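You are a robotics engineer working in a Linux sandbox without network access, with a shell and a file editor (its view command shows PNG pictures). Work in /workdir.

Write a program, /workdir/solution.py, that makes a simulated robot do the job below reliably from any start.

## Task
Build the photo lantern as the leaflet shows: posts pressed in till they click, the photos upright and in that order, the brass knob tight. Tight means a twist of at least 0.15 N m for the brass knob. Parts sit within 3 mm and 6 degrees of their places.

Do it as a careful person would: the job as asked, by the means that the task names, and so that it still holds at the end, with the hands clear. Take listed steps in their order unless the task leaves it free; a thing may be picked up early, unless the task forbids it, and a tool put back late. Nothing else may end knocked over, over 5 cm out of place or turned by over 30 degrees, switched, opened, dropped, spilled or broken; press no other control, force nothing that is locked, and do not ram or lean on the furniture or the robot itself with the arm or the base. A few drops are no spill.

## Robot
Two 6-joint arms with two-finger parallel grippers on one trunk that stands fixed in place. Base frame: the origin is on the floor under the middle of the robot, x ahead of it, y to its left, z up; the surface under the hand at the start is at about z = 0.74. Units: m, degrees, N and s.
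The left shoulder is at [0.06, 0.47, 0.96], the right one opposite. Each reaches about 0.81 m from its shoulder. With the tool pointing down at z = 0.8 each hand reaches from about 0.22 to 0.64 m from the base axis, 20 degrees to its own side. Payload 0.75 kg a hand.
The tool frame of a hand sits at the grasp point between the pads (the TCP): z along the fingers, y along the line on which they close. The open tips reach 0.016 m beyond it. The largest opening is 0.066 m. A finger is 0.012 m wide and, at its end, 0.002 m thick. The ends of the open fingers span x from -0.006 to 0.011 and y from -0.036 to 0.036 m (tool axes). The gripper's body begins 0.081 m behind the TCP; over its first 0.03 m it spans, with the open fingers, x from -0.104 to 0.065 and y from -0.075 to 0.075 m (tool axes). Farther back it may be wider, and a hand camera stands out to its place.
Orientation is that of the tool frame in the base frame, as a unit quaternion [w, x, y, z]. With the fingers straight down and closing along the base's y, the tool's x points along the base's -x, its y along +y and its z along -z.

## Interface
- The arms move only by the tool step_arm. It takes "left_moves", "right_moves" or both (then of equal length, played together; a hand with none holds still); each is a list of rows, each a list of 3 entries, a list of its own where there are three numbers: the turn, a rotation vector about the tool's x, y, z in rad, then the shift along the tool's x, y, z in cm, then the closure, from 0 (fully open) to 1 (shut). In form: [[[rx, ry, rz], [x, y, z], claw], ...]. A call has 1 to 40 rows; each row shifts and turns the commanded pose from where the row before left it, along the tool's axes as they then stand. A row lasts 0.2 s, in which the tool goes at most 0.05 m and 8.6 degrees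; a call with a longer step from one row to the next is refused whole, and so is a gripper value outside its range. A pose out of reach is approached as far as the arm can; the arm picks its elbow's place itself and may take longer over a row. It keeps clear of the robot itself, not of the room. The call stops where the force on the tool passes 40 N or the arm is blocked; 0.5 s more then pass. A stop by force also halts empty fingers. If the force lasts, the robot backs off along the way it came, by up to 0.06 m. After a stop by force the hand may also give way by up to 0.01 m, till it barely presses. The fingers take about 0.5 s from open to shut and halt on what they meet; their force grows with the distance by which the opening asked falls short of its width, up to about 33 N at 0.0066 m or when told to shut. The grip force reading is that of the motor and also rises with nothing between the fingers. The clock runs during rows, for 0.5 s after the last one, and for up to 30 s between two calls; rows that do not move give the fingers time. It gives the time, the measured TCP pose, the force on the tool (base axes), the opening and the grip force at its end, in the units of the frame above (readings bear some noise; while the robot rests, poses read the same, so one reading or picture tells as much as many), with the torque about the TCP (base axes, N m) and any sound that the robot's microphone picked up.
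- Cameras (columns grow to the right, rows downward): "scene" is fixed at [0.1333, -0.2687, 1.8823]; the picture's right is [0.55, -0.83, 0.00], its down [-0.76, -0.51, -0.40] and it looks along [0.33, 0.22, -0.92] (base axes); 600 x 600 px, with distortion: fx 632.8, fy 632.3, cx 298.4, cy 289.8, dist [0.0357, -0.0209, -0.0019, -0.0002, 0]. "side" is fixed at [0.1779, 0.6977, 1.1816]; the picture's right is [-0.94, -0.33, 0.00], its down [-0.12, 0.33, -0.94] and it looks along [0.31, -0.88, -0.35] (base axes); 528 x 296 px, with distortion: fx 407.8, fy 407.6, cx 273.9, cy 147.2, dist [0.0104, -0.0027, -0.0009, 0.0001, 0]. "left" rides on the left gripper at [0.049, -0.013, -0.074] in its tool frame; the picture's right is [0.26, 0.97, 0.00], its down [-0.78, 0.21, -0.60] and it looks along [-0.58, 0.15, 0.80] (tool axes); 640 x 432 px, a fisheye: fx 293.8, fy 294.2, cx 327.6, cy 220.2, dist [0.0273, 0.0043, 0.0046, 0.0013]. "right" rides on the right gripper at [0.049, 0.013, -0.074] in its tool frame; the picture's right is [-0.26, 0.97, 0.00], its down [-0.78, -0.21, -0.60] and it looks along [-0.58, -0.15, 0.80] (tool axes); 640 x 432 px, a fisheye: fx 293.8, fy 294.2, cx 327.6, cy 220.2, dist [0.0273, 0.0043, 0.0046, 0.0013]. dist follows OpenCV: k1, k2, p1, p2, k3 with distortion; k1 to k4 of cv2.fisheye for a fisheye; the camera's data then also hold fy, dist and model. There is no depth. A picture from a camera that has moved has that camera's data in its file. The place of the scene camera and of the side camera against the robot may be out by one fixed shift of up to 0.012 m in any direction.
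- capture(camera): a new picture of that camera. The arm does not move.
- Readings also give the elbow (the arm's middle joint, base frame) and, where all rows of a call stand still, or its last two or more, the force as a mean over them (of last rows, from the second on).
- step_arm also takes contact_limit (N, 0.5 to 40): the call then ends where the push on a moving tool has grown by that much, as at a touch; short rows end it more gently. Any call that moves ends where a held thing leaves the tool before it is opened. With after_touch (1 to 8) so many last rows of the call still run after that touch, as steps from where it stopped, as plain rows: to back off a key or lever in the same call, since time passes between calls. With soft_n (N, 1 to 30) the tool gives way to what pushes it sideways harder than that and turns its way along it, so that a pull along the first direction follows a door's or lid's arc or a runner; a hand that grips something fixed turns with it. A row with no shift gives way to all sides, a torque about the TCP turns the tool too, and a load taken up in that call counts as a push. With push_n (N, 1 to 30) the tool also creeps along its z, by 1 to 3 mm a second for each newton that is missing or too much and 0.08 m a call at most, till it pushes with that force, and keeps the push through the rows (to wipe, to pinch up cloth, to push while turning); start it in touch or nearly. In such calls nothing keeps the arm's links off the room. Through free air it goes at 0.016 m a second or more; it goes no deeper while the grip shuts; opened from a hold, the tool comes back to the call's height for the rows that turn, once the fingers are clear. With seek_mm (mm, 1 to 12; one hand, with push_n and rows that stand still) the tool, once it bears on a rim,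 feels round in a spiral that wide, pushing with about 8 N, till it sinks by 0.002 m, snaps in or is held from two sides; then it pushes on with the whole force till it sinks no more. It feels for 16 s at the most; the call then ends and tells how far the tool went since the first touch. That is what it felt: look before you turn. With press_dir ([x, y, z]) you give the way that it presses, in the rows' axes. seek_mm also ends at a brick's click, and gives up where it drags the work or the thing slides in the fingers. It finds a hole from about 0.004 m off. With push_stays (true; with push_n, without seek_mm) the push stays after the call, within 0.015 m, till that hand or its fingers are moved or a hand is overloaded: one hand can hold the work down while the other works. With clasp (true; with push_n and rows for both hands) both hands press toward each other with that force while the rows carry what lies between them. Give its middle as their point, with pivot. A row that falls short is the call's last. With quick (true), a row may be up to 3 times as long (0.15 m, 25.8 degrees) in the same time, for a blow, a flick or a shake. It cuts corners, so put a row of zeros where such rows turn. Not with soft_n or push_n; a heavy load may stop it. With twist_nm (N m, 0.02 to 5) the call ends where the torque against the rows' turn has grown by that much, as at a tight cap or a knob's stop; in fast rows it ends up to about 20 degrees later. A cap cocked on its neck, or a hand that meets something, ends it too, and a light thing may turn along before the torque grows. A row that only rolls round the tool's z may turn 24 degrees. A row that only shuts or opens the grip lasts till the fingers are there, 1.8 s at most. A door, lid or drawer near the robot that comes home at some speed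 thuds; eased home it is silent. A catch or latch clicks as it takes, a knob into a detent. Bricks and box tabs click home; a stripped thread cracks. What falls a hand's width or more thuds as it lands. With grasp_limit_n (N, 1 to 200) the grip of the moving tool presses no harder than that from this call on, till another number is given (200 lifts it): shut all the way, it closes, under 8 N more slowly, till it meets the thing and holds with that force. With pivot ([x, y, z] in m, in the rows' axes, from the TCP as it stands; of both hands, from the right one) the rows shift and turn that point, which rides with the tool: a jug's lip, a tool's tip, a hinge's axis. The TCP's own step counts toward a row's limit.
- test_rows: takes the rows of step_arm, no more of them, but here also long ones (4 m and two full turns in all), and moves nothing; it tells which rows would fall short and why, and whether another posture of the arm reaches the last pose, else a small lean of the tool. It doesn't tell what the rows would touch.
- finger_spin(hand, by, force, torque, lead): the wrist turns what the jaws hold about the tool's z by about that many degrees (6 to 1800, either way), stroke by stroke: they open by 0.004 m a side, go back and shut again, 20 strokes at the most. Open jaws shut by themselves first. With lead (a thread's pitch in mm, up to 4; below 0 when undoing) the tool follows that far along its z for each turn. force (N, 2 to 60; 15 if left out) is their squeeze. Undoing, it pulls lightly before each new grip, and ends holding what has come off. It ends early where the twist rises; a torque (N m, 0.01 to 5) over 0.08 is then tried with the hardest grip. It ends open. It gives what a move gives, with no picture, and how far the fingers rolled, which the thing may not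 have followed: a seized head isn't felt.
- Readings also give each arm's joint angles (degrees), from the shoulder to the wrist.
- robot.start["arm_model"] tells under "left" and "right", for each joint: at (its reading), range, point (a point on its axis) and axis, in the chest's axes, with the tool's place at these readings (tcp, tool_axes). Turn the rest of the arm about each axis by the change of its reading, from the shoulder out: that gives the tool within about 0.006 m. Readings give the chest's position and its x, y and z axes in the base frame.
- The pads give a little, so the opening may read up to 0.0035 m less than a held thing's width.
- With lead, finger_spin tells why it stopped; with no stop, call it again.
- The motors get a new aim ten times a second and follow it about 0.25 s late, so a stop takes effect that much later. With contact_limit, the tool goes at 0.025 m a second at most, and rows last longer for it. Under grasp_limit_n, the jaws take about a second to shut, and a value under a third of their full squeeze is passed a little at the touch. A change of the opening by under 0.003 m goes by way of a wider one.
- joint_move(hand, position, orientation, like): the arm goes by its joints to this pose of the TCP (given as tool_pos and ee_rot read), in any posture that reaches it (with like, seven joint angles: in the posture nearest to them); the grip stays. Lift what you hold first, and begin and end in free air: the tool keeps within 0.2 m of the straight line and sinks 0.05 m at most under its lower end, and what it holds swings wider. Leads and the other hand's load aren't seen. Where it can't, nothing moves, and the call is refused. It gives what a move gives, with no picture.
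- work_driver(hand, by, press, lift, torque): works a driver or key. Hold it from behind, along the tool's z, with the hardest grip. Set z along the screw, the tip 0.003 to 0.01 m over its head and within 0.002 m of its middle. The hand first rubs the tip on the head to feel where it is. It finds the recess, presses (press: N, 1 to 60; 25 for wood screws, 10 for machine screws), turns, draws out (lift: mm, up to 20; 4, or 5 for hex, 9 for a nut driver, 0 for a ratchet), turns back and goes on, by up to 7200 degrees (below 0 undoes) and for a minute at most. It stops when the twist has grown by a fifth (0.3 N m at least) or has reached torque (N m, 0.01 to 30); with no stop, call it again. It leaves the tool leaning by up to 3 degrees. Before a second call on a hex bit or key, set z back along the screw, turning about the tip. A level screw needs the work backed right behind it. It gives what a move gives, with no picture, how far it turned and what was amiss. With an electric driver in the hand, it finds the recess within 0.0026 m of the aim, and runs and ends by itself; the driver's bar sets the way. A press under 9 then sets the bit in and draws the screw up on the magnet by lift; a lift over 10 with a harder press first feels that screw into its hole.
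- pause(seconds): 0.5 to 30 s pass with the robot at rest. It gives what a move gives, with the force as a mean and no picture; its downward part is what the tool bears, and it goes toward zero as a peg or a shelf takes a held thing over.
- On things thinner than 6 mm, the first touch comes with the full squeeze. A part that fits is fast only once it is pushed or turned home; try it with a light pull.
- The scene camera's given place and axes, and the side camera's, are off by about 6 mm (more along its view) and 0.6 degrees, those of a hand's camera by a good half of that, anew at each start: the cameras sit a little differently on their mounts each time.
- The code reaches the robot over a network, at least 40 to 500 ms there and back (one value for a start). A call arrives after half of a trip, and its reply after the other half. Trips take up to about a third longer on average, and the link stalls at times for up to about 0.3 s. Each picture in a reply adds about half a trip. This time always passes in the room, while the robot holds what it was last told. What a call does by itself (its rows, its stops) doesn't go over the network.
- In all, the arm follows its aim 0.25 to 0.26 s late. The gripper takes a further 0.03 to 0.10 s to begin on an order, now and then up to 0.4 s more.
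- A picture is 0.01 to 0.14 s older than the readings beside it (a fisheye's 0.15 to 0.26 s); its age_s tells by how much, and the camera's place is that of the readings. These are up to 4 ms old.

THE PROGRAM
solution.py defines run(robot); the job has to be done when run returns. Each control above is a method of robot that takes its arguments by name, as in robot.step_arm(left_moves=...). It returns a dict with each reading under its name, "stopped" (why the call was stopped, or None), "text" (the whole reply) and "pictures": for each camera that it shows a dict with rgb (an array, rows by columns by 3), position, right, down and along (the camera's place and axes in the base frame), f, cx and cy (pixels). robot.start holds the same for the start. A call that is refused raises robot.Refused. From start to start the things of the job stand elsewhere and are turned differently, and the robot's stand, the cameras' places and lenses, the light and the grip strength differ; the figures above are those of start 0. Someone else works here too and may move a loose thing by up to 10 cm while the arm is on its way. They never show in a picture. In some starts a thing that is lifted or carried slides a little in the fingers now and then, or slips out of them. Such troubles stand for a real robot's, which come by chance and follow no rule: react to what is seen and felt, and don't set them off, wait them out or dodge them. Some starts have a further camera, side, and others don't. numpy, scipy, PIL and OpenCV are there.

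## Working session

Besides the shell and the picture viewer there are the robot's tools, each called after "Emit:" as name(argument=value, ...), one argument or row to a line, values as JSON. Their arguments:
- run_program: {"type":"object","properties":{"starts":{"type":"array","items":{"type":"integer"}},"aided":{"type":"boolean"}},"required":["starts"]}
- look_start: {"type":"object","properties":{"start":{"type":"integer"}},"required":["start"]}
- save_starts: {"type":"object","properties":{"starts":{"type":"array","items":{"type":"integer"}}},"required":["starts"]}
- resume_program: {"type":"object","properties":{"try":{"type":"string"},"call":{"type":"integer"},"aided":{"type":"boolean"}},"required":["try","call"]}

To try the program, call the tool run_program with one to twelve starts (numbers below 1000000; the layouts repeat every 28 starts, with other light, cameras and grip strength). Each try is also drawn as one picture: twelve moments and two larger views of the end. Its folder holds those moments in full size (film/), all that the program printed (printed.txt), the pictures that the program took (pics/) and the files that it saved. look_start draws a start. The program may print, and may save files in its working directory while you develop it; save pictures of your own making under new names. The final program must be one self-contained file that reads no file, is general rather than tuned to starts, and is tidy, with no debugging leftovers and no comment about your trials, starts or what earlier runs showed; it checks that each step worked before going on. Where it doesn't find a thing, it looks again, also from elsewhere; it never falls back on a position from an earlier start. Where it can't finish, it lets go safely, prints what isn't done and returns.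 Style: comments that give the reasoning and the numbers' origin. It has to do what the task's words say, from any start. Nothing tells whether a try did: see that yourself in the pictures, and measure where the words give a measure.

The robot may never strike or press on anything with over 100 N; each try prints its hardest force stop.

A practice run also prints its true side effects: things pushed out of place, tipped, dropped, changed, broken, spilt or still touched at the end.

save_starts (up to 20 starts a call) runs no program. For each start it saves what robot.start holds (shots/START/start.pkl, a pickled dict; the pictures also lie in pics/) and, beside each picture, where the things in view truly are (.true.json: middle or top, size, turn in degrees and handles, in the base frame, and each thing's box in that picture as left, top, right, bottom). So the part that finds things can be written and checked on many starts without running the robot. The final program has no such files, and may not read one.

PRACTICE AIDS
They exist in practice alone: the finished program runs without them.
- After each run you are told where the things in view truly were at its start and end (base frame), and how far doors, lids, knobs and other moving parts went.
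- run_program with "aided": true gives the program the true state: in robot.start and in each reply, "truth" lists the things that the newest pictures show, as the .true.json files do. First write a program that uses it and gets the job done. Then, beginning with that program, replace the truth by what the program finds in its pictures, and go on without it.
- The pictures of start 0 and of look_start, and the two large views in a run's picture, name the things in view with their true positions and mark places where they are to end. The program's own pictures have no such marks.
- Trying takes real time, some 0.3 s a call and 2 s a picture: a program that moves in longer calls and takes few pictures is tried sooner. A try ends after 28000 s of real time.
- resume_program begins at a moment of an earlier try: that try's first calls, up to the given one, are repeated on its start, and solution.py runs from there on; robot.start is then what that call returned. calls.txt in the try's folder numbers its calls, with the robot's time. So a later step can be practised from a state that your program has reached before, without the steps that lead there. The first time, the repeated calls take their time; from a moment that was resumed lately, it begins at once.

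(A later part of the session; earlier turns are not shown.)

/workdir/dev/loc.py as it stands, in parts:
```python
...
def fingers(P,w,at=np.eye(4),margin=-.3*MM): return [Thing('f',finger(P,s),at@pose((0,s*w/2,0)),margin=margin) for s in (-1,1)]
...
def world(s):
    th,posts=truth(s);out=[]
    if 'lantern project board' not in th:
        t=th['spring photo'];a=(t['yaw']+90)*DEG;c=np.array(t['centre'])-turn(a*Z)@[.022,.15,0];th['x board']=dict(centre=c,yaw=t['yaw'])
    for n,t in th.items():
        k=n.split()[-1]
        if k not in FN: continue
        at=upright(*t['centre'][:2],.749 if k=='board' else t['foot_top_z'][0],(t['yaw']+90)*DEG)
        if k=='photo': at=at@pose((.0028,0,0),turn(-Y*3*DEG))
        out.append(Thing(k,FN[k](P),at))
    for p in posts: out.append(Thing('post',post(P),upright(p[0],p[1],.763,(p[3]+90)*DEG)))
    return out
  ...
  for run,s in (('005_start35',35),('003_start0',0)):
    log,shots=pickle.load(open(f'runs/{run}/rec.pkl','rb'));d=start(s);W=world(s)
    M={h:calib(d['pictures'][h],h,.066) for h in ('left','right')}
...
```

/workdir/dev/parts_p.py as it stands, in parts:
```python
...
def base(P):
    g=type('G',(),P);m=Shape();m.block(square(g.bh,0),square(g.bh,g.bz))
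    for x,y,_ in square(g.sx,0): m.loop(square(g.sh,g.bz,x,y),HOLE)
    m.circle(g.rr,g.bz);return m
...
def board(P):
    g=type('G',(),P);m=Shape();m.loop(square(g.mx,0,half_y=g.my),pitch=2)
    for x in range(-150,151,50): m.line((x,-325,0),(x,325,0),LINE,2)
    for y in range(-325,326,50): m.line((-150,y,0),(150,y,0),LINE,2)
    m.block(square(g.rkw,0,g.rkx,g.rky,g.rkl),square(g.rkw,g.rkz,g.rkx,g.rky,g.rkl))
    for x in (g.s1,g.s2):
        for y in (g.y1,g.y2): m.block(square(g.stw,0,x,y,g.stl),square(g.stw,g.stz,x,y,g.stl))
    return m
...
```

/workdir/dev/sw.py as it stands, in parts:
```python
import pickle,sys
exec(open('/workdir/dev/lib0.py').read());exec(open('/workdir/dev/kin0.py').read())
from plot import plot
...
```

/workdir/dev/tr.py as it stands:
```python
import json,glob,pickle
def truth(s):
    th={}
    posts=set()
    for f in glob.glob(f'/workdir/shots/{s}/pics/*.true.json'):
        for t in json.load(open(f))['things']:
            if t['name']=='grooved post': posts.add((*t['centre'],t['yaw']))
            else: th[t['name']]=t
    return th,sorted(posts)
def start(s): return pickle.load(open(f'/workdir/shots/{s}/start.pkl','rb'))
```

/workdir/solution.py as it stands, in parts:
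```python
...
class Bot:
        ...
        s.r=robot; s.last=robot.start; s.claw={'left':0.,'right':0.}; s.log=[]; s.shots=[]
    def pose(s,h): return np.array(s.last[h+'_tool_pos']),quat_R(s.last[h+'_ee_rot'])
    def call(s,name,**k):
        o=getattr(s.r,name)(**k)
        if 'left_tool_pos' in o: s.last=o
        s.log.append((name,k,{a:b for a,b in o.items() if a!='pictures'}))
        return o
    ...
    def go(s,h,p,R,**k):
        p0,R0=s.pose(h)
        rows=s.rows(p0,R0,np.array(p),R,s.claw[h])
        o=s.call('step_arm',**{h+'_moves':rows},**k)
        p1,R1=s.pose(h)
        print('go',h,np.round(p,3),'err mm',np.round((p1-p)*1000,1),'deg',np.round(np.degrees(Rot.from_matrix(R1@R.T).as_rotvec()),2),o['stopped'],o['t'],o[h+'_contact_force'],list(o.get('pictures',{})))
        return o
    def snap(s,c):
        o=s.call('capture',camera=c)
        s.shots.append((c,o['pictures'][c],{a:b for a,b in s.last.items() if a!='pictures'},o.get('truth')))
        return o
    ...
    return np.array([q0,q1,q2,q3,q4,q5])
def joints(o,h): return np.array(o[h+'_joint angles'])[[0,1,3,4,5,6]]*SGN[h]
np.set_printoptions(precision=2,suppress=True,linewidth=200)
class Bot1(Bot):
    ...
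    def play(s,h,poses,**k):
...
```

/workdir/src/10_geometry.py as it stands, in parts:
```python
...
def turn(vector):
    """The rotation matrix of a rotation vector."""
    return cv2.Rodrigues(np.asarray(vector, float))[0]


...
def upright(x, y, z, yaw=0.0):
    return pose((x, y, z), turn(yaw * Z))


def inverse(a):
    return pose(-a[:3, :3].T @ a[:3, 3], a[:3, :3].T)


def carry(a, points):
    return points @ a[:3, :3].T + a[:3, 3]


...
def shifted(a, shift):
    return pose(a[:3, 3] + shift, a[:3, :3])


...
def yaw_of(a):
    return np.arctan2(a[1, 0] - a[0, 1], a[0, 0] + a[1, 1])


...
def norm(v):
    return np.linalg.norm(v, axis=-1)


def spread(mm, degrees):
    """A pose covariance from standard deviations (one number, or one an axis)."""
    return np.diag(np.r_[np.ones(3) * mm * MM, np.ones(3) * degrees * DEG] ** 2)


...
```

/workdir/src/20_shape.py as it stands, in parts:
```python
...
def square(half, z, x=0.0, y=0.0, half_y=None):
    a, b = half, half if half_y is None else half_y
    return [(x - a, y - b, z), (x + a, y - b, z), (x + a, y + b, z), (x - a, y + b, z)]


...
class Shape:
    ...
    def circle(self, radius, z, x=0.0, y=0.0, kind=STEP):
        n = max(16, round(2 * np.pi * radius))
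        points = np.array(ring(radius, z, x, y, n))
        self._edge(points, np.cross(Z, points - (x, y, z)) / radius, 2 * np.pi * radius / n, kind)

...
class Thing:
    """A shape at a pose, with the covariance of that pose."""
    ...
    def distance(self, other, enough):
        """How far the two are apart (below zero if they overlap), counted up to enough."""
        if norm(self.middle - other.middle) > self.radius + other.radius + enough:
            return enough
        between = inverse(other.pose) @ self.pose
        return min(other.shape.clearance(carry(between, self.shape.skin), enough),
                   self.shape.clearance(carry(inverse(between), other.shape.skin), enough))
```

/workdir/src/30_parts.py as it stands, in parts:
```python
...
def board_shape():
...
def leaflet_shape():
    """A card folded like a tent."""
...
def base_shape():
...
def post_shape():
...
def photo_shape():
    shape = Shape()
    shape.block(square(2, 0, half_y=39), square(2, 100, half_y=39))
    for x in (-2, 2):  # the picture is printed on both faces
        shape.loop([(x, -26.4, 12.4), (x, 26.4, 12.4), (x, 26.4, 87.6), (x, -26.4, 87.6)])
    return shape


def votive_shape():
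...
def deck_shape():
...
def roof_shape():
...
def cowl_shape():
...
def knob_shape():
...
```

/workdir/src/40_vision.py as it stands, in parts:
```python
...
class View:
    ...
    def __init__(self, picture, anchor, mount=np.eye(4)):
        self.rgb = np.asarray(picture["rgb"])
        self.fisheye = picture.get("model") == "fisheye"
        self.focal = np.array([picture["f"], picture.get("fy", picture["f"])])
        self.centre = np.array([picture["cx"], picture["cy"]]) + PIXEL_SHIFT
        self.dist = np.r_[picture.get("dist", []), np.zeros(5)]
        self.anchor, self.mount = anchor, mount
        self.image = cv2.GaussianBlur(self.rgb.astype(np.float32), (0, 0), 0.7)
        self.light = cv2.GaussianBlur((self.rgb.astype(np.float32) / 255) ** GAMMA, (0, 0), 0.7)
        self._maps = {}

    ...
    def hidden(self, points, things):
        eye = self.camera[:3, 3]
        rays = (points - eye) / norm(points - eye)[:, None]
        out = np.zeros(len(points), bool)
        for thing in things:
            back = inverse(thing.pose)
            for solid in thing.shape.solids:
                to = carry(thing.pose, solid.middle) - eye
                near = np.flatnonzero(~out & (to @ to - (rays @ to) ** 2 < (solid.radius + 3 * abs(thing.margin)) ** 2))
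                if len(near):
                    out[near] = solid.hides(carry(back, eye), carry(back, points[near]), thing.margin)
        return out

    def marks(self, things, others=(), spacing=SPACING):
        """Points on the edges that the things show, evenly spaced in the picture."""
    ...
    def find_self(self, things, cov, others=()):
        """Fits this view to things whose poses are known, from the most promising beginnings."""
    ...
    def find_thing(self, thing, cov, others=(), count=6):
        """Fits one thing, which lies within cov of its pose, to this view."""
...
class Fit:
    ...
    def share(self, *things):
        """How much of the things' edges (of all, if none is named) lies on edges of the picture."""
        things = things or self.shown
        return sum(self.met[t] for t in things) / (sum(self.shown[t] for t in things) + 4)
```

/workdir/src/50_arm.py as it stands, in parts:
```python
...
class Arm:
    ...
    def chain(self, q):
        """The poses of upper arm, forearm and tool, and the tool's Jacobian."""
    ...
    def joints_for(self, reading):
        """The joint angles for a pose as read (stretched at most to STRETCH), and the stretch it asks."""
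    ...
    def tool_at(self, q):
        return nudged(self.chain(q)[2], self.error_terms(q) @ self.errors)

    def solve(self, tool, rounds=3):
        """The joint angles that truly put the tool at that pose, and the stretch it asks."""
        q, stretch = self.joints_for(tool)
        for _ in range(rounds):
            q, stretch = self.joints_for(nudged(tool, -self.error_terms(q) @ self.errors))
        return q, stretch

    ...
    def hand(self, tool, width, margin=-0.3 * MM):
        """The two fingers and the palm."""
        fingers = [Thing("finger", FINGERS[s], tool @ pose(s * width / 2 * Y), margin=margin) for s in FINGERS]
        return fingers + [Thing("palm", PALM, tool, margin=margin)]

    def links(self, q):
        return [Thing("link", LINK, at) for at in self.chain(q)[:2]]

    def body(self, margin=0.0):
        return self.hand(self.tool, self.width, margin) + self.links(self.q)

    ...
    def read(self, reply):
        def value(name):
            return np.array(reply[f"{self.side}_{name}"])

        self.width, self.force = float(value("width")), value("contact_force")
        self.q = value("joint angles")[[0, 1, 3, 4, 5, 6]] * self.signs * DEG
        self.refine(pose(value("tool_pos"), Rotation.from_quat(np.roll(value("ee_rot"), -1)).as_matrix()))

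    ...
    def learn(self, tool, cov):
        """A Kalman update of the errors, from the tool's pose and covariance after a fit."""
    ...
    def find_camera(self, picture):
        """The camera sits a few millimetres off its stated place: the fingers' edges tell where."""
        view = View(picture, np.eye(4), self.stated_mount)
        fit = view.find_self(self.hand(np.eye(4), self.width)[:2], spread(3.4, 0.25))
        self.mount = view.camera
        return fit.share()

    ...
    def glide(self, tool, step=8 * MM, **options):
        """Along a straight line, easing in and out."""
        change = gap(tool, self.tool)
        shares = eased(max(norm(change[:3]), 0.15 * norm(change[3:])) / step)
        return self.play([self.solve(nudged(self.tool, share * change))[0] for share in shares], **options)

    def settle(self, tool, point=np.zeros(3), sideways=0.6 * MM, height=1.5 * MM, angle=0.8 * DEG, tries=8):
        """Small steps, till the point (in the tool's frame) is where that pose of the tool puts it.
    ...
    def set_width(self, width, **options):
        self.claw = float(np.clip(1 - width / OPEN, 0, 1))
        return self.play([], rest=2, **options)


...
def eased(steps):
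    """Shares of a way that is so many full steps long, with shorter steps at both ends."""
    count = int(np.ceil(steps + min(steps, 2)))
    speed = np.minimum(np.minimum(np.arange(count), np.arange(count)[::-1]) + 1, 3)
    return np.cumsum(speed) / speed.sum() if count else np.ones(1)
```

```bash
cd /workdir && python3 - <<'E'
s=open('/workdir/src/40_vision.py').read()
s=s.replace('''        self.anchor, self.mount = anchor, mount
''','''        self.anchor, self.mount = anchor, mount
        self.riders = []  # things that hide the view and move with it, in the anchor's frame
''')
s=s.replace('''        for thing in things:
            back = inverse(thing.pose)''','''        for thing in [*things, *(rider.at(self.anchor @ rider.pose) for rider in self.riders)]:
            back = inverse(thing.pose)''')
open('/workdir/src/40_vision.py','w').write(s)
E
cat > src/35_kit.py <<'E'


DOWN = np.diag([-1.0, 1, -1])  # the tool's axes with the fingers straight down
TIP = np.array([4, 0, 16]) * MM  # between the fingers' ends, which are what touches a part
LYING = spread((0.3, 0.3, 0.03), (0.03, 0.03, 0.2))  # what a part that lies flat may have stirred between two looks
STANDING = spread((0.2, 0.2, 0.05), 0.15)            # the same for one that stands loose in a hole or slot


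class Hold:
    """A way to hold a part: the fingertips at a point (mm), the hand leaning back from it by pitch (degrees)."""

    def __init__(self, point, pitch, cost=0.0, heading=0):
        axes = turn(heading * DEG * Z) @ turn(-pitch * DEG * Y) @ DOWN
        self.tool = pose(np.array(point) * MM, axes) @ pose(-TIP)
        self.pitch, self.cost = pitch, cost


class Part(Thing):
    def __init__(self, name, shape, width, ways, holds, stir=LYING):
        """width: between the fingers (mm). ways: in how many ways round the part looks the same."""
        super().__init__(name, shape, np.eye(4), spread(1, 1))
        self.width, self.holds, self.stir = width * MM, holds, stir
        self.turns = [upright(0, 0, 0, i * 2 * np.pi / ways) for i in range(ways)]
        self.lost = True     # not seen yet, or no longer seen where it was
        self.seated = False  # built into the lantern


def low_hold(lowest, pitch, x=0.0, y=0.0, cost=0.0):
    """A hold in which the lower corner of the 10 mm wide fingertip is at this height."""
    return Hold((x, y, lowest + 5 * abs(np.sin(pitch * DEG))), pitch, cost)


class Kit:
    def __init__(self):
        self.board = Thing("board", board_shape(), np.eye(4))
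        self.leaflet = Thing("leaflet", leaflet_shape(), np.eye(4))
        # The base is wider than the hand opens: one finger goes into its recess, the other outside.
        self.base = Part("base", base_shape(), 39, 4,
                         [low_hold(RECESS_FLOOR + 0.5, p, 2, y, p / 100) for p in (10, 20, 30, 40) for y in (-40.5, 40.5)])
        # A hand that leans by about 30 degrees sees the foot of the post that it holds.
        holds, shape = [Hold((0, 0, 72), p, ((p - 27) / 15) ** 2) for p in range(20, 55, 5)], post_shape()
        self.posts = [Part("post", shape, 20, 4, holds, STANDING) for _ in RACK_PLACES]
        self.votive = Part("votive", votive_shape(), 40, 24, [low_hold(33, p, cost=p / 40) for p in (0, 7, 14, 25, 35, 45)])
        holds = [Hold((0, -aside, 88), p, (p / 50) ** 2 + aside / 12, 90) for p in range(10, 70, 5) for aside in (0, 12, 24)]
        shape = photo_shape()
        self.photos = [Part(colour + " photo", shape, 4, 2, holds, STANDING)
                       for colour in ("green", "blue", "orange", "white")]  # in the leaflet's order
        self.deck = Part("deck", deck_shape(), 20, 4, [Hold((0, 0, 27), p, p / 60) for p in range(0, 50, 10)])
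        self.roof = Part("roof", roof_shape(), 38, 4, [low_hold(24, p, cost=p / 60) for p in range(0, 50, 10)])
        self.cowl = Part("cowl", cowl_shape(), 50.5, 24, [low_hold(1.5, p, cost=p / 60) for p in range(0, 55, 10)])
        self.knob = Part("knob", knob_shape(), 25, 24, [low_hold(4, p, cost=p / 60) for p in range(0, 55, 10)])
        self.parts = [self.base, *self.posts, self.votive, *self.photos, self.deck, self.roof, self.cowl, self.knob]
E
cat > src/60_bench.py <<'E'


# ---------------------------------------------------------------------------
# The bench: where everything is, and free ways between things
# ---------------------------------------------------------------------------

ROOM = 25 * MM  # kept free round a travelling hand; the soft arm strays about half as far


class Bench(Kit):
    def __init__(self, robot):
        super().__init__()
        self.robot = robot
        self.arms = self.right, self.left = Arm(robot, "right"), Arm(robot, "left")
        for arm in self.arms:
            arm.find_camera(robot.start["pictures"][arm.side])

    def other(self, arm):
        return self.left if arm is self.right else self.right

    def resting(self):
        return [part for part in self.parts if not part.lost and part not in (self.left.load, self.right.load)]

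    def look(self, arm):
        """Takes a picture with this hand, and brings the hand's pose and the parts' up to date."""
        view, cov = arm.snap()
        other = self.other(arm)
        view.riders = arm.hand(np.eye(4), arm.width, 1.2 * MM)[:2]
        if arm.load:
            view.riders.append(arm.load.at(arm.grip, 2 * MM))
        blinds = other.body(3 * MM) + ([other.load.at(other.load.pose, 2 * MM)] if other.load else [])
        parts = self.resting()
        things = [self.board, *parts]
        if np.trace(cov[:3, :3]) > (2.5 * MM) ** 2:
            view.find_self(things, cov, blinds)
        priors = {view: (arm.tool, cov), **{part: (part.pose, part.cov + part.stir) for part in parts}}
        fit = view.fit(things, priors, blinds, (8, 4, 3))
        arm.learn(view.anchor, fit.cov[view])
        for part in parts:
            if fit.shown[part] > 8:
                part.cov = fit.cov[part]
        view.riders = view.riders[:2]
        for holder in self.arms:
            if holder.load:
                load = holder.load
                found = view.find_thing(load, load.cov + spread(0.3, 0.15), things + other.body(1.5 * MM))
                load.cov, holder.grip = found.cov[load], inverse(holder.tool) @ load.pose
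                fit.shown[load], fit.met[load] = found.shown[load], found.met[load]
        return view, fit

    def room(self, arm, tool, width, without=(), enough=ROOM, q=None):
        """The least distance from the hand at this pose, or from what it holds, to anything else."""
        movers = arm.hand(tool, width) + ([arm.load.at(tool @ arm.grip)] if arm.load not in (None, *without) else [])
        obstacles = [thing for thing in (self.board, self.leaflet, *self.resting()) if thing not in without]
        least = enough
        if q is not None:
            other = self.other(arm)
            movers.append(arm.links(q)[1])
            obstacles += other.body() + ([other.load] if other.load else [])
            least = min(least, *(carry(m.pose, m.shape.skin)[:, 2].min() - BOARD_Z for m in movers))
        for mover, obstacle in itertools.product(movers, obstacles):
            least = mover.distance(obstacle, least) if least > 0 else least
        return least

    def travel(self, arm, tool, width=None):
        """Takes the hand to a pose, as high over the table as it must."""
        wide = arm.width if width is None else max(arm.width, width)
        ends = [arm.tool, tool]
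        rooms = [self.room(arm, end, w, q=arm.solve(end)[0]) for end, w in zip(ends, (wide, wide))]
        best = -np.inf, None
        for rise, back in ((None, 0), (0, 0), (0.04, 0), (0.08, 0), (0.04, 0.08), (0.13, 0), (0.08, 0.16), (0.2, 0.05)):
            stations = [arm.q]
            for end in ends if rise is not None else ():
                inward = (arm.shoulder - end[:3, 3]) * (1, 1, 0)
                lift = max(ends[0][2, 3], ends[1][2, 3]) + rise - end[2, 3]
                stations.append(np.clip(arm.solve(shifted(end, lift * Z + back * inward / norm(inward)))[0], LOWEST, HIGHEST))
            path = self.through(arm, stations + [arm.solve(tool)[0]])
            spare = 0.0
            for q in path:
                at = arm.tool_at(q)
                wanted = min(ROOM, *(r - 2 * MM + 0.15 * norm(at[:3, 3] - end[:3, 3]) for r, end in zip(rooms, ends)))
                spare = min(spare, self.room(arm, at, wide, enough=max(wanted, MM), q=q) - wanted)
                if spare < best[0]:
                    break
            if spare > best[0]:
                best = spare, path
            if spare >= 0:
                break
        print("travel", arm.side, rise, back, round(best[0], 4), len(best[1]), np.round(rooms, 3))
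        if width is not None:
            arm.claw = 1 - width / OPEN
        arm.play(best[1], rest=1)

    @staticmethod
    def through(arm, stations):
        """Rows' joint angles through the stations: 30 mm or 7 degrees a row."""
        fine = np.concatenate([np.linspace(a, b, 8) for a, b in zip(stations, stations[1:])])
        tools = [arm.chain(q)[2] for q in fine]
        steps = np.array([gap(a, b) for a, b in zip(tools[1:], tools)])
        way = np.cumsum(np.r_[0, np.maximum(norm(steps[:, :3]) / 0.03, norm(steps[:, 3:]) / (7 * DEG))])
        return np.array([np.interp(eased(way[-1]) * way[-1], way, joint) for joint in fine.T]).T

    def park(self, arm):
        self.travel(arm, pose(arm.shoulder * (1, 0.85, 1) + (0.24, 0, 0.07), DOWN))

    def effort(self, arm, part, tool, lifts, width):
        """How awkward it is to have the hand at a part, also so much higher, and to come and go along the fingers."""
        poses = [tool, tool @ pose(-APPROACH * Z)] + [shifted(tool, lift * Z) for lift in lifts]
        strain = max(arm.strain(at) for at in poses[::-1])
        if strain == np.inf:
            return strain
        room = min(self.room(arm, at, width, (part,), 15 * MM) for at in poses)
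        return strain + 2 * (1 - room / (15 * MM)) ** 2 if room > 2 * MM else np.inf

    def choose(self, part, place=None, lifts=(), holds=None, arms=None):
        """The best arm, hold and ways round to take the part up and, if given, to bring it to a place."""
        best = np.inf, None
        for arm, hold in itertools.product(arms or self.arms, holds or part.holds):
            cost, poses = hold.cost, []
            ends = [(part.pose, (LIFT,), opening(part))] + [(place, lifts, part.width + 8 * MM)] * (place is not None)
            for at, higher, width in ends:
                if cost < best[0]:
                    efforts = [self.effort(arm, part, at @ way @ hold.tool, higher, width) for way in part.turns]
                    cost += min(efforts)
                    poses.append(at @ part.turns[np.argmin(efforts)])
            if cost < best[0]:
                best = cost, (arm, hold, *poses)
        return best


APPROACH = 50 * MM
LIFT = 28 * MM


def opening(part):
    return min(OPEN, part.width + 22 * MM)
E
cat > src/80_steps.py <<'E'


class Builder(Bench):
    def take(self, part, arm, hold):
        self.travel(arm, part.pose @ hold.tool @ pose(-APPROACH * Z), opening(part))
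        self.look(arm)
        arm.settle(part.pose @ hold.tool @ pose(-APPROACH * Z), TIP, 2 * MM, 5 * MM, 2 * DEG, 2)
        arm.glide(shifted(part.pose @ hold.tool, 3 * MM * Z), rest=1)
        self.look(arm)
        print("settled", arm.settle(part.pose @ hold.tool, TIP, 0.7 * MM, 1 * MM))
        arm.set_width(0)
        print("width", arm.width)
        arm.load, arm.grip = part, inverse(arm.tool) @ part.pose
        part.cov = spread(1.5, 1.5)

    def release(self, arm):
        part = arm.load
        arm.load = None
        arm.claw = 1 - (part.width + 8 * MM) / OPEN
        arm.play([], rest=3)
        arm.glide(arm.tool @ pose(-APPROACH * Z), rest=1)

    def seat_post(self, post, corner):
        def place():
            return self.base.pose @ way
        cost, (arm, hold, post.pose, at) = self.choose(post, self.base.pose @ pose(np.array(corner) * MM), (TENON * MM + 15 * MM,))
        way = inverse(self.base.pose) @ at
        print("post", cost, arm.side, hold.pitch)
        self.take(post, arm, hold)
        arm.glide(shifted(arm.tool, LIFT * Z), 5 * MM)
        self.look(arm)
        def tool(height):
            return shifted(place(), height * MM * Z) @ inverse(arm.grip)
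        def foot():
            return carry(arm.grip, -TENON * MM * Z)
        def state(tag, reply=None):
            g = gap(post.pose @ pose(-TENON * MM * Z), place() @ pose(-TENON * MM * Z))
            print(tag, (g[:3] / MM).round(1), (g[3:] / DEG).round(1), "lead", ((arm.lead - SAG) / DEG).round(1), arm.force,
                  [l for l in reply["text"].split("\n") if not l.startswith(("left", "right", "chest", "t:"))] if reply else "")
        self.travel(arm, tool(TENON + 15))
        self.look(arm)
        arm.glide(tool(TENON + 4), 4 * MM)
        arm.settle(tool(TENON + 3), foot(), 1 * MM)
        state("before look")
        self.look(arm)
        state("after look")
        print(arm.settle(tool(TENON + 1.5), foot(), 0.4 * MM, 1 * MM))
        state("settled")
        for _ in range(7):
            height = gap(post.pose, place())[2] / MM
            state("down", arm.play([arm.solve(tool(height - 3))[0]]))
        jacobian = arm.chain(arm.q)[3]
        for force in (3, 6, 9, 12, 16, 20, 25, 0):
            wrench = np.r_[-Z, np.cross(arm.tool[:3, :3] @ foot(), -Z)] * force
            state("press %d" % force, arm.play([arm.q], rest=1, free=False, extra=jacobian.T @ wrench / np.array([80, 80, 80, 40, 40, 40])))
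        post.cov = spread(1.5, 1.5)
        self.look(arm)
        state("seen")
        self.release(arm)
        post.cov = spread(1, 1)
        self.look(arm)
        state("released")
        post.seated = True

    def slide_base(self, target):
        cost, (arm, hold, self.base.pose, at) = self.choose(self.base, target)
        print("base", cost, arm.side, hold.pitch)
        self.take(self.base, arm, hold)
        arm.glide(at @ inverse(arm.grip), 5 * MM, rest=1, free=False)
        print(gap(self.base.pose, at), arm.force, arm.lead / DEG)
        arm.play([arm.q], rest=1)
        self.base.cov = spread((3, 3, 0.2), (0.2, 0.2, 3))
        self.look(arm)
        self.release(arm)
        self.base.cov = spread((1, 1, 0.2), (0.2, 0.2, 1))
        self.look(arm)
        print(gap(self.base.pose, at))
        if arm is self.left:
            self.park(arm)

    def build(self):
        self.survey()
        for arm in self.arms:
            self.park(arm)
        for arm in self.arms:
            self.look(arm)
        if self.base.pose[0, 3] > 0.5:
            self.slide_base(upright(0.41, -0.035, BOARD_Z, yaw_of(self.base.pose) + 10 * DEG))
        corners = sorted(square(CORNER, BASE_TOP), key=lambda c: -norm(carry(self.base.pose, np.array(c) * MM) - self.right.shoulder))
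        for post, corner in list(zip(self.posts, corners))[:2]:
            self.seat_post(post, corner)
        self.park(self.right)


def run(robot):
    Builder(robot).build()
E
cat > dev/hook.py <<'E'


# ===== DEV HOOK =====
import pickle, time, traceback, os
np.set_printoptions(precision=2, suppress=True, linewidth=200)
cv2.setNumThreads(1)
LOOKS, CALLS = [], []


class Spy:
    def __init__(s, r):
        s.r, s.start, s.Refused, s.t, s.truth = r, r.start, r.Refused, 0, {}
        s.n = 0

    def __getattr__(s, name):
        def f(**k):
            o = getattr(s.r, name)(**k)
            s.n += 1
            s.t = o.get('t', s.t)
            s.truth = o.get('truth', s.truth)
            CALLS.append((s.n, name, k, {a: b for a, b in o.items() if a != 'pictures'},
                          {c: {a: b for a, b in p.items() if a != 'rgb'} for c, p in o['pictures'].items()}))
            return o
        return f


def snapshot(b):
    keep = lambda o: {k: (b.parts.index(v) if isinstance(v, Part) else v) for k, v in vars(o).items()
                      if isinstance(v, (np.ndarray, float, int, bool, str, Part, type(None)))}
    return pickle.loads(pickle.dumps(dict(things=[keep(t) for t in [*b.parts, b.board, b.leaflet]], arms=[keep(a) for a in b.arms])))


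def restore(b, s):
    for o, d in zip([*b.parts, b.board, b.leaflet, *b.arms], s['things'] + s['arms']):
        vars(o).update(d)
    for a in b.arms:
        a.load = None if a.load is None else b.parts[a.load]


_look = Bench.look


def look(self, arm, *a, **k):
    before = snapshot(self); t0 = time.process_time(); tool = arm.tool
    n = self.robot.n + 1
    try:
        view, fit = out = _look(self, arm, *a, **k)
    finally:
        LOOKS.append((n, arm.side, before, snapshot(self)))
    g = gap(arm.tool, tool)
    print('  #%d t%.0f look %s %.2f' % (n, self.robot.t, arm.side[0], fit.share()), (g[:3] / MM).round(1), (g[3:] / DEG).round(1),
          ' '.join('%s:%.2f/%d' % (t.name[:3], fit.share(t), fit.shown[t]) for t in fit.shown if fit.shown[t] > 15 and (fit.share(t) < .4 or t in (self.left.load, self.right.load))),
          '%.1fs' % (time.process_time() - t0))
    return out


Bench.look = look


def survey_truth(self):
    th = {}
    posts = []
    for t in self.robot.start['truth']:
        th[t['name'].split()[-1] if 'photo' not in t['name'] else t['name']] = t
    t = th['spring photo']; a = (t['yaw'] + 90) * DEG
    c = np.array(t['centre']) - turn(a * Z) @ [.0225, .15, 0]
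    B = self.board.pose = upright(c[0], c[1], BOARD_Z, a)
    self.leaflet.pose = B @ pose((.304, 0, -.009))
    for p in self.parts:
        p.lost = False; p.cov = spread((1.5, 1.5, .1), (.1, .1, 1))
        if p.name in th:
            t = th[p.name]; p.pose = upright(*t['centre'][:2], t['foot_top_z'][0], (t['yaw'] + 90) * DEG)
    for p, at in zip(self.posts, RACK_PLACES):
        p.pose, p.cov = B @ pose(np.array(at) * MM), spread((.4, .4, .2), 1)
    for p, i in zip(self.photos, (0, 3, 1, 2)):
        p.pose, p.cov = B @ pose(np.array(STAND_PLACES[i]) * MM, turn(-3 * DEG * Y)), spread((.5, 1, .2), (.2, 1, .5))


if AIDED:
    Bench.survey = survey_truth
_run = run


def run(robot):
    t0 = time.time()
    try:
        _run(Spy(robot))
    except Exception:
        print(traceback.format_exc())
    pickle.dump((LOOKS, CALLS, {k: v for k, v in robot.start.items()}), open('rec.pkl', 'wb'))
    print('real %.0f cpu %.0f' % (time.time() - t0, time.process_time()))
E
cat > build.py <<'E'
import glob,sys
s=''.join(open(f).read() for f in sorted(glob.glob('/workdir/src/*.py')))
mode=sys.argv[1] if len(sys.argv)>1 else 'final'
if mode!='final':
    s+='\n\nAIDED = %s\n'%(mode=='aided')+open('/workdir/dev/hook.py').read()+''.join(open(f).read() for f in sys.argv[2:])
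open('/workdir/solution.py','w').write(s)
print(len(s.split('\n')),'lines')
E
cat > dev/sol.py <<'E'
"""Loads the sources and the hook; a fake robot for dry runs of planning."""
import glob,sys,pickle,json,time
sys.path.insert(0,'/workdir/dev')
from mont import mont,zoom
import tr
AIDED=False
for _f in sorted(glob.glob('/workdir/src/*.py'))+['/workdir/dev/hook.py']: exec(compile(open(_f).read(),_f,'exec'))
def draw(v,things,others=(),s=2,gamma=.7,spacing=4):
    im=cv2.resize((255*(v.rgb[...,::-1]/255.)**gamma).astype(np.uint8),None,fx=s,fy=s,interpolation=cv2.INTER_CUBIC)
    m=v.marks(things,others,spacing)
    for p,w in zip(m.pixels,m.weight): cv2.circle(im,tuple(np.round(((p+.5)*s-.5)*16).astype(int)),12,(0,0,255) if w>.5 else (0,255,255),-1,cv2.LINE_AA,4)
    return im
class Fake:
    """Kinematics with backlash only."""
    class Refused(Exception): pass
    def __init__(s,n):
        s.start=tr.start(n);th,p=tr.truth(n);s.start['truth']=list(th.values());s.arms={h:Arm(s,h) for h in('left','right')};s.t=0;s.n=0
        s.q={h:a.q for h,a in s.arms.items()};s.aim={h:a.chain(a.q+SAG)[2] for h,a in s.arms.items()};s.w={h:.066 for h in s.arms};s.hold=0.
    def reply(s):
        o=dict(t=s.t,stopped=None,text='',pictures={})
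        for h,a in s.arms.items():
            T=a.chain(s.q[h])[2]
            o.update({h+'_tool_pos':T[:3,3],h+'_ee_rot':np.roll(Rotation.from_matrix(T[:3,:3]).as_quat(),1),h+'_width':s.w[h],h+'_contact_force':[0,0,0],h+'_torque':[0,0,0],h+'_joint angles':np.insert(s.q[h]*a.signs/DEG,2,0)})
        return o
    def step_arm(s,**k):
        s.n+=1
        for h,a in s.arms.items():
            for r,p,c in k.get(h+'_moves',[]):
                assert norm(r)<8.6*DEG and norm(p)<5 and 0<=c<=1
                s.aim[h]=s.aim[h]@pose(np.array(p)/100,turn(r));qc=a.joints_for(s.aim[h])[0]-SAG;s.q[h]=np.clip(s.q[h],qc-FRICTION*1.1,qc+FRICTION*1.1);s.w[h]=max(.066*(1-c),s.hold);s.t+=.2
        s.t+=.7;return s.reply()
class Replay:
    class Refused(Exception): pass
    def __init__(s,run):
        s.dir='/workdir/runs/'+run;s.looks,s.calls,s.start=pickle.load(open(s.dir+'/rec.pkl','rb'));s.t=0;s.n=0;s.calls={c[0]:c for c in s.calls}
    def capture(s,camera):
        s.n+=1;p=dict(s.calls[s.n][4][camera]);p['rgb']=cv2.imread(s.dir+'/pics/%03d_%s.png'%(s.n,camera))[...,::-1].copy();return dict(pictures={camera:p})
def bench_for(robot):
    f=Arm.find_camera;Arm.find_camera=lambda s,p:1
    b=Builder(robot);Arm.find_camera=f;return b
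E
cat > dev/dry.py <<'E'
from sol import *
Bench.survey=survey_truth
Bench.look=lambda s,a,*k,**kk:(None,None)
for n in map(int,sys.argv[1:]):
    r=Fake(n);t0=time.time();b=bench_for(r);b.build();print(n,'t',r.t,r.n,'cpu',time.time()-t0)
E
export OMP_NUM_THREADS=1; python3 dev/dry.py 3 2>&1 | tail -40
```

```text
down [ 0.1 -0.  -2.8] [-0. -0.  0.] lead [ 0.1  1.   0.5 -0.2 -0.3  0.2] [0 0 0] ['']
down [ 0.1 -0.  -5.8] [-0. -0.  0.] lead [ 0.1  1.   0.5 -0.2 -0.3  0.2] [0 0 0] ['']
press 3 [ -5.   -8.4 -24.6] [-1.8  1.1  0. ] lead [ 0.1  1.   0.5  0.1 -0.1  0.2] [0 0 0] ['']
press 6 [-18.  -25.6 -61.4] [-5.1  3.6 -0.2] lead [0.1 1.  0.5 0.3 0.3 0.2] [0 0 0] ['']
press 9 [ -40.6  -56.3 -112.3] [-10.3   7.7  -0.8] lead [0.1 1.  0.5 0.3 0.3 0.2] [0 0 0] ['']
press 12 [ -73.4 -101.3 -171.4] [-16.9  12.8  -1.8] lead [0.1 1.  0.5 0.3 0.3 0.2] [0 0 0] ['']
press 16 [-120.3 -165.9 -234.9] [-25.3  19.2  -3.2] lead [0.1 1.  0.5 0.3 0.3 0.2] [0 0 0] ['']
press 20 [-181.5 -250.3 -291.4] [-35.2  26.6  -5.2] lead [0.1 1.  0.5 0.3 0.3 0.2] [0 0 0] ['']
press 25 [-259.1 -358.1 -328.5] [-47.1  34.8  -8.4] lead [ 0.1  1.   0.5  0.3 -0.1  0.2] [0 0 0] ['']
press 0 [-259.1 -358.1 -328.5] [-47.1  34.8  -8.4] lead [ 0.1  1.   0.5  0.2 -0.1  0.2] [0 0 0] ['']
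seen [-259.1 -358.1 -328.5] [-47.1  34.8  -8.4] lead [ 0.1  1.   0.5  0.2 -0.1  0.2] [0 0 0] 
released [-259.1 -358.1 -328.5] [-47.1  34.8  -8.4] lead [ 0.1 -1.  -0.5  0.2  0.3 -0.2] [0 0 0] 
post 0.10326616164446098 right 25
travel right None 0 0.0 20 [-0.25  0.01]
settled True
width 0.0
travel right 0.04 0 0.0 13 [0.01 0.01]
before look [ 0.1 -0.1 17. ] [-0. -0.  0.] lead [ 0.1  1.   0.5 -0.2 -0.3  0.2] [0 0 0] 
after look [ 0.1 -0.1 17. ] [-0. -0.  0.] lead [ 0.1  1.   0.5 -0.2 -0.3  0.2] [0 0 0] 
True
settled [ 0.1 -0.1 14.5] [-0.2  0.1  0. ] lead [ 0.1  1.  -0.5 -0.2 -0.3  0.2] [0 0 0] 
down [ 0.5  0.5 12.1] [ 0.1 -0.1  0. ] lead [ 0.1  1.   0.5 -0.2 -0.3  0.2] [0 0 0] ['']
down [ 0.1 -0.1  9.1] [-0. -0.  0.] lead [ 0.1  1.   0.5 -0.2 -0.3  0.2] [0 0 0] ['']
down [ 0.1 -0.1  6.1] [-0. -0.  0.] lead [ 0.1  1.   0.5 -0.2 -0.3  0.2] [0 0 0] ['']
down [ 0.1 -0.1  3.1] [-0. -0.  0.] lead [ 0.1  1.   0.5 -0.2 -0.3  0.2] [0 0 0] ['']
down [ 0.1 -0.1  0.1] [-0. -0.  0.] lead [ 0.1  1.   0.5 -0.2 -0.3  0.2] [0 0 0] ['']
down [ 0.1 -0.1 -2.9] [-0. -0.  0.] lead [ 0.1  1.   0.5 -0.2 -0.3  0.2] [0 0 0] ['']
down [ 0.1 -0.1 -5.9] [-0. -0.  0.] lead [ 0.1  1.   0.5 -0.2 -0.3  0.2] [0 0 0] ['']
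press 3 [ -6.1  -7.5 -21.8] [-1.5  1.2  0. ] lead [ 0.1  1.   0.5  0.1 -0.   0.2] [0 0 0] ['']
press 6 [-20.  -23.1 -52.6] [-4.4  3.8 -0.1] lead [0.1 1.  0.5 0.3 0.3 0.2] [0 0 0] ['']
press 9 [-44.6 -49.9 -95.2] [-8.8  8.1 -0.6] lead [0.1 1.  0.5 0.3 0.3 0.2] [0 0 0] ['']
press 12 [ -79.5  -87.8 -144.1] [-14.5  13.5  -1.4] lead [0.1 1.  0.5 0.3 0.3 0.2] [0 0 0] ['']
press 16 [-128.6 -140.9 -195.9] [-21.7  20.2  -2.4] lead [0.1 1.  0.5 0.3 0.3 0.2] [0 0 0] ['']
press 20 [-191.4 -208.5 -241.3] [-30.1  28.1  -3.9] lead [0.1 1.  0.5 0.3 0.3 0.2] [0 0 0] ['']
press 25 [-269.9 -292.9 -270.2] [-40.3  37.1  -6.1] lead [ 0.1  1.   0.5  0.3 -0.1  0.2] [0 0 0] ['']
press 0 [-269.9 -292.9 -270.2] [-40.3  37.1  -6.1] lead [ 0.1  1.   0.5  0.2 -0.1  0.2] [0 0 0] ['']
seen [-269.9 -292.9 -270.2] [-40.3  37.1  -6.1] lead [ 0.1  1.   0.5  0.2 -0.1  0.2] [0 0 0] 
released [-269.9 -292.9 -270.2] [-40.3  37.1  -6.1] lead [ 0.1 -1.  -0.5  0.2  0.3 -0.2] [0 0 0] 
travel right None 0 0.0 19 [-0.18  0.03]
3 t 108.30000000000065 63 cpu 0.9920408725738525
```

```bash
cd /workdir && python3 - <<'E'
s=open('src/80_steps.py').read()
s=s.replace('''        for force in (3, 6, 9, 12, 16, 20, 25, 0):
''','''        q = arm.q
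        for force in (2, 4, 6, 9, 12, 15, 18, 0):
            if force and arm.force[2] > 22:
                continue
''').replace("arm.play([arm.q], rest=1, free=False, extra","arm.play([q], rest=2, free=False, extra")
open('src/80_steps.py','w').write(s)
E
python3 build.py aided
```

```text
1318 lines
```

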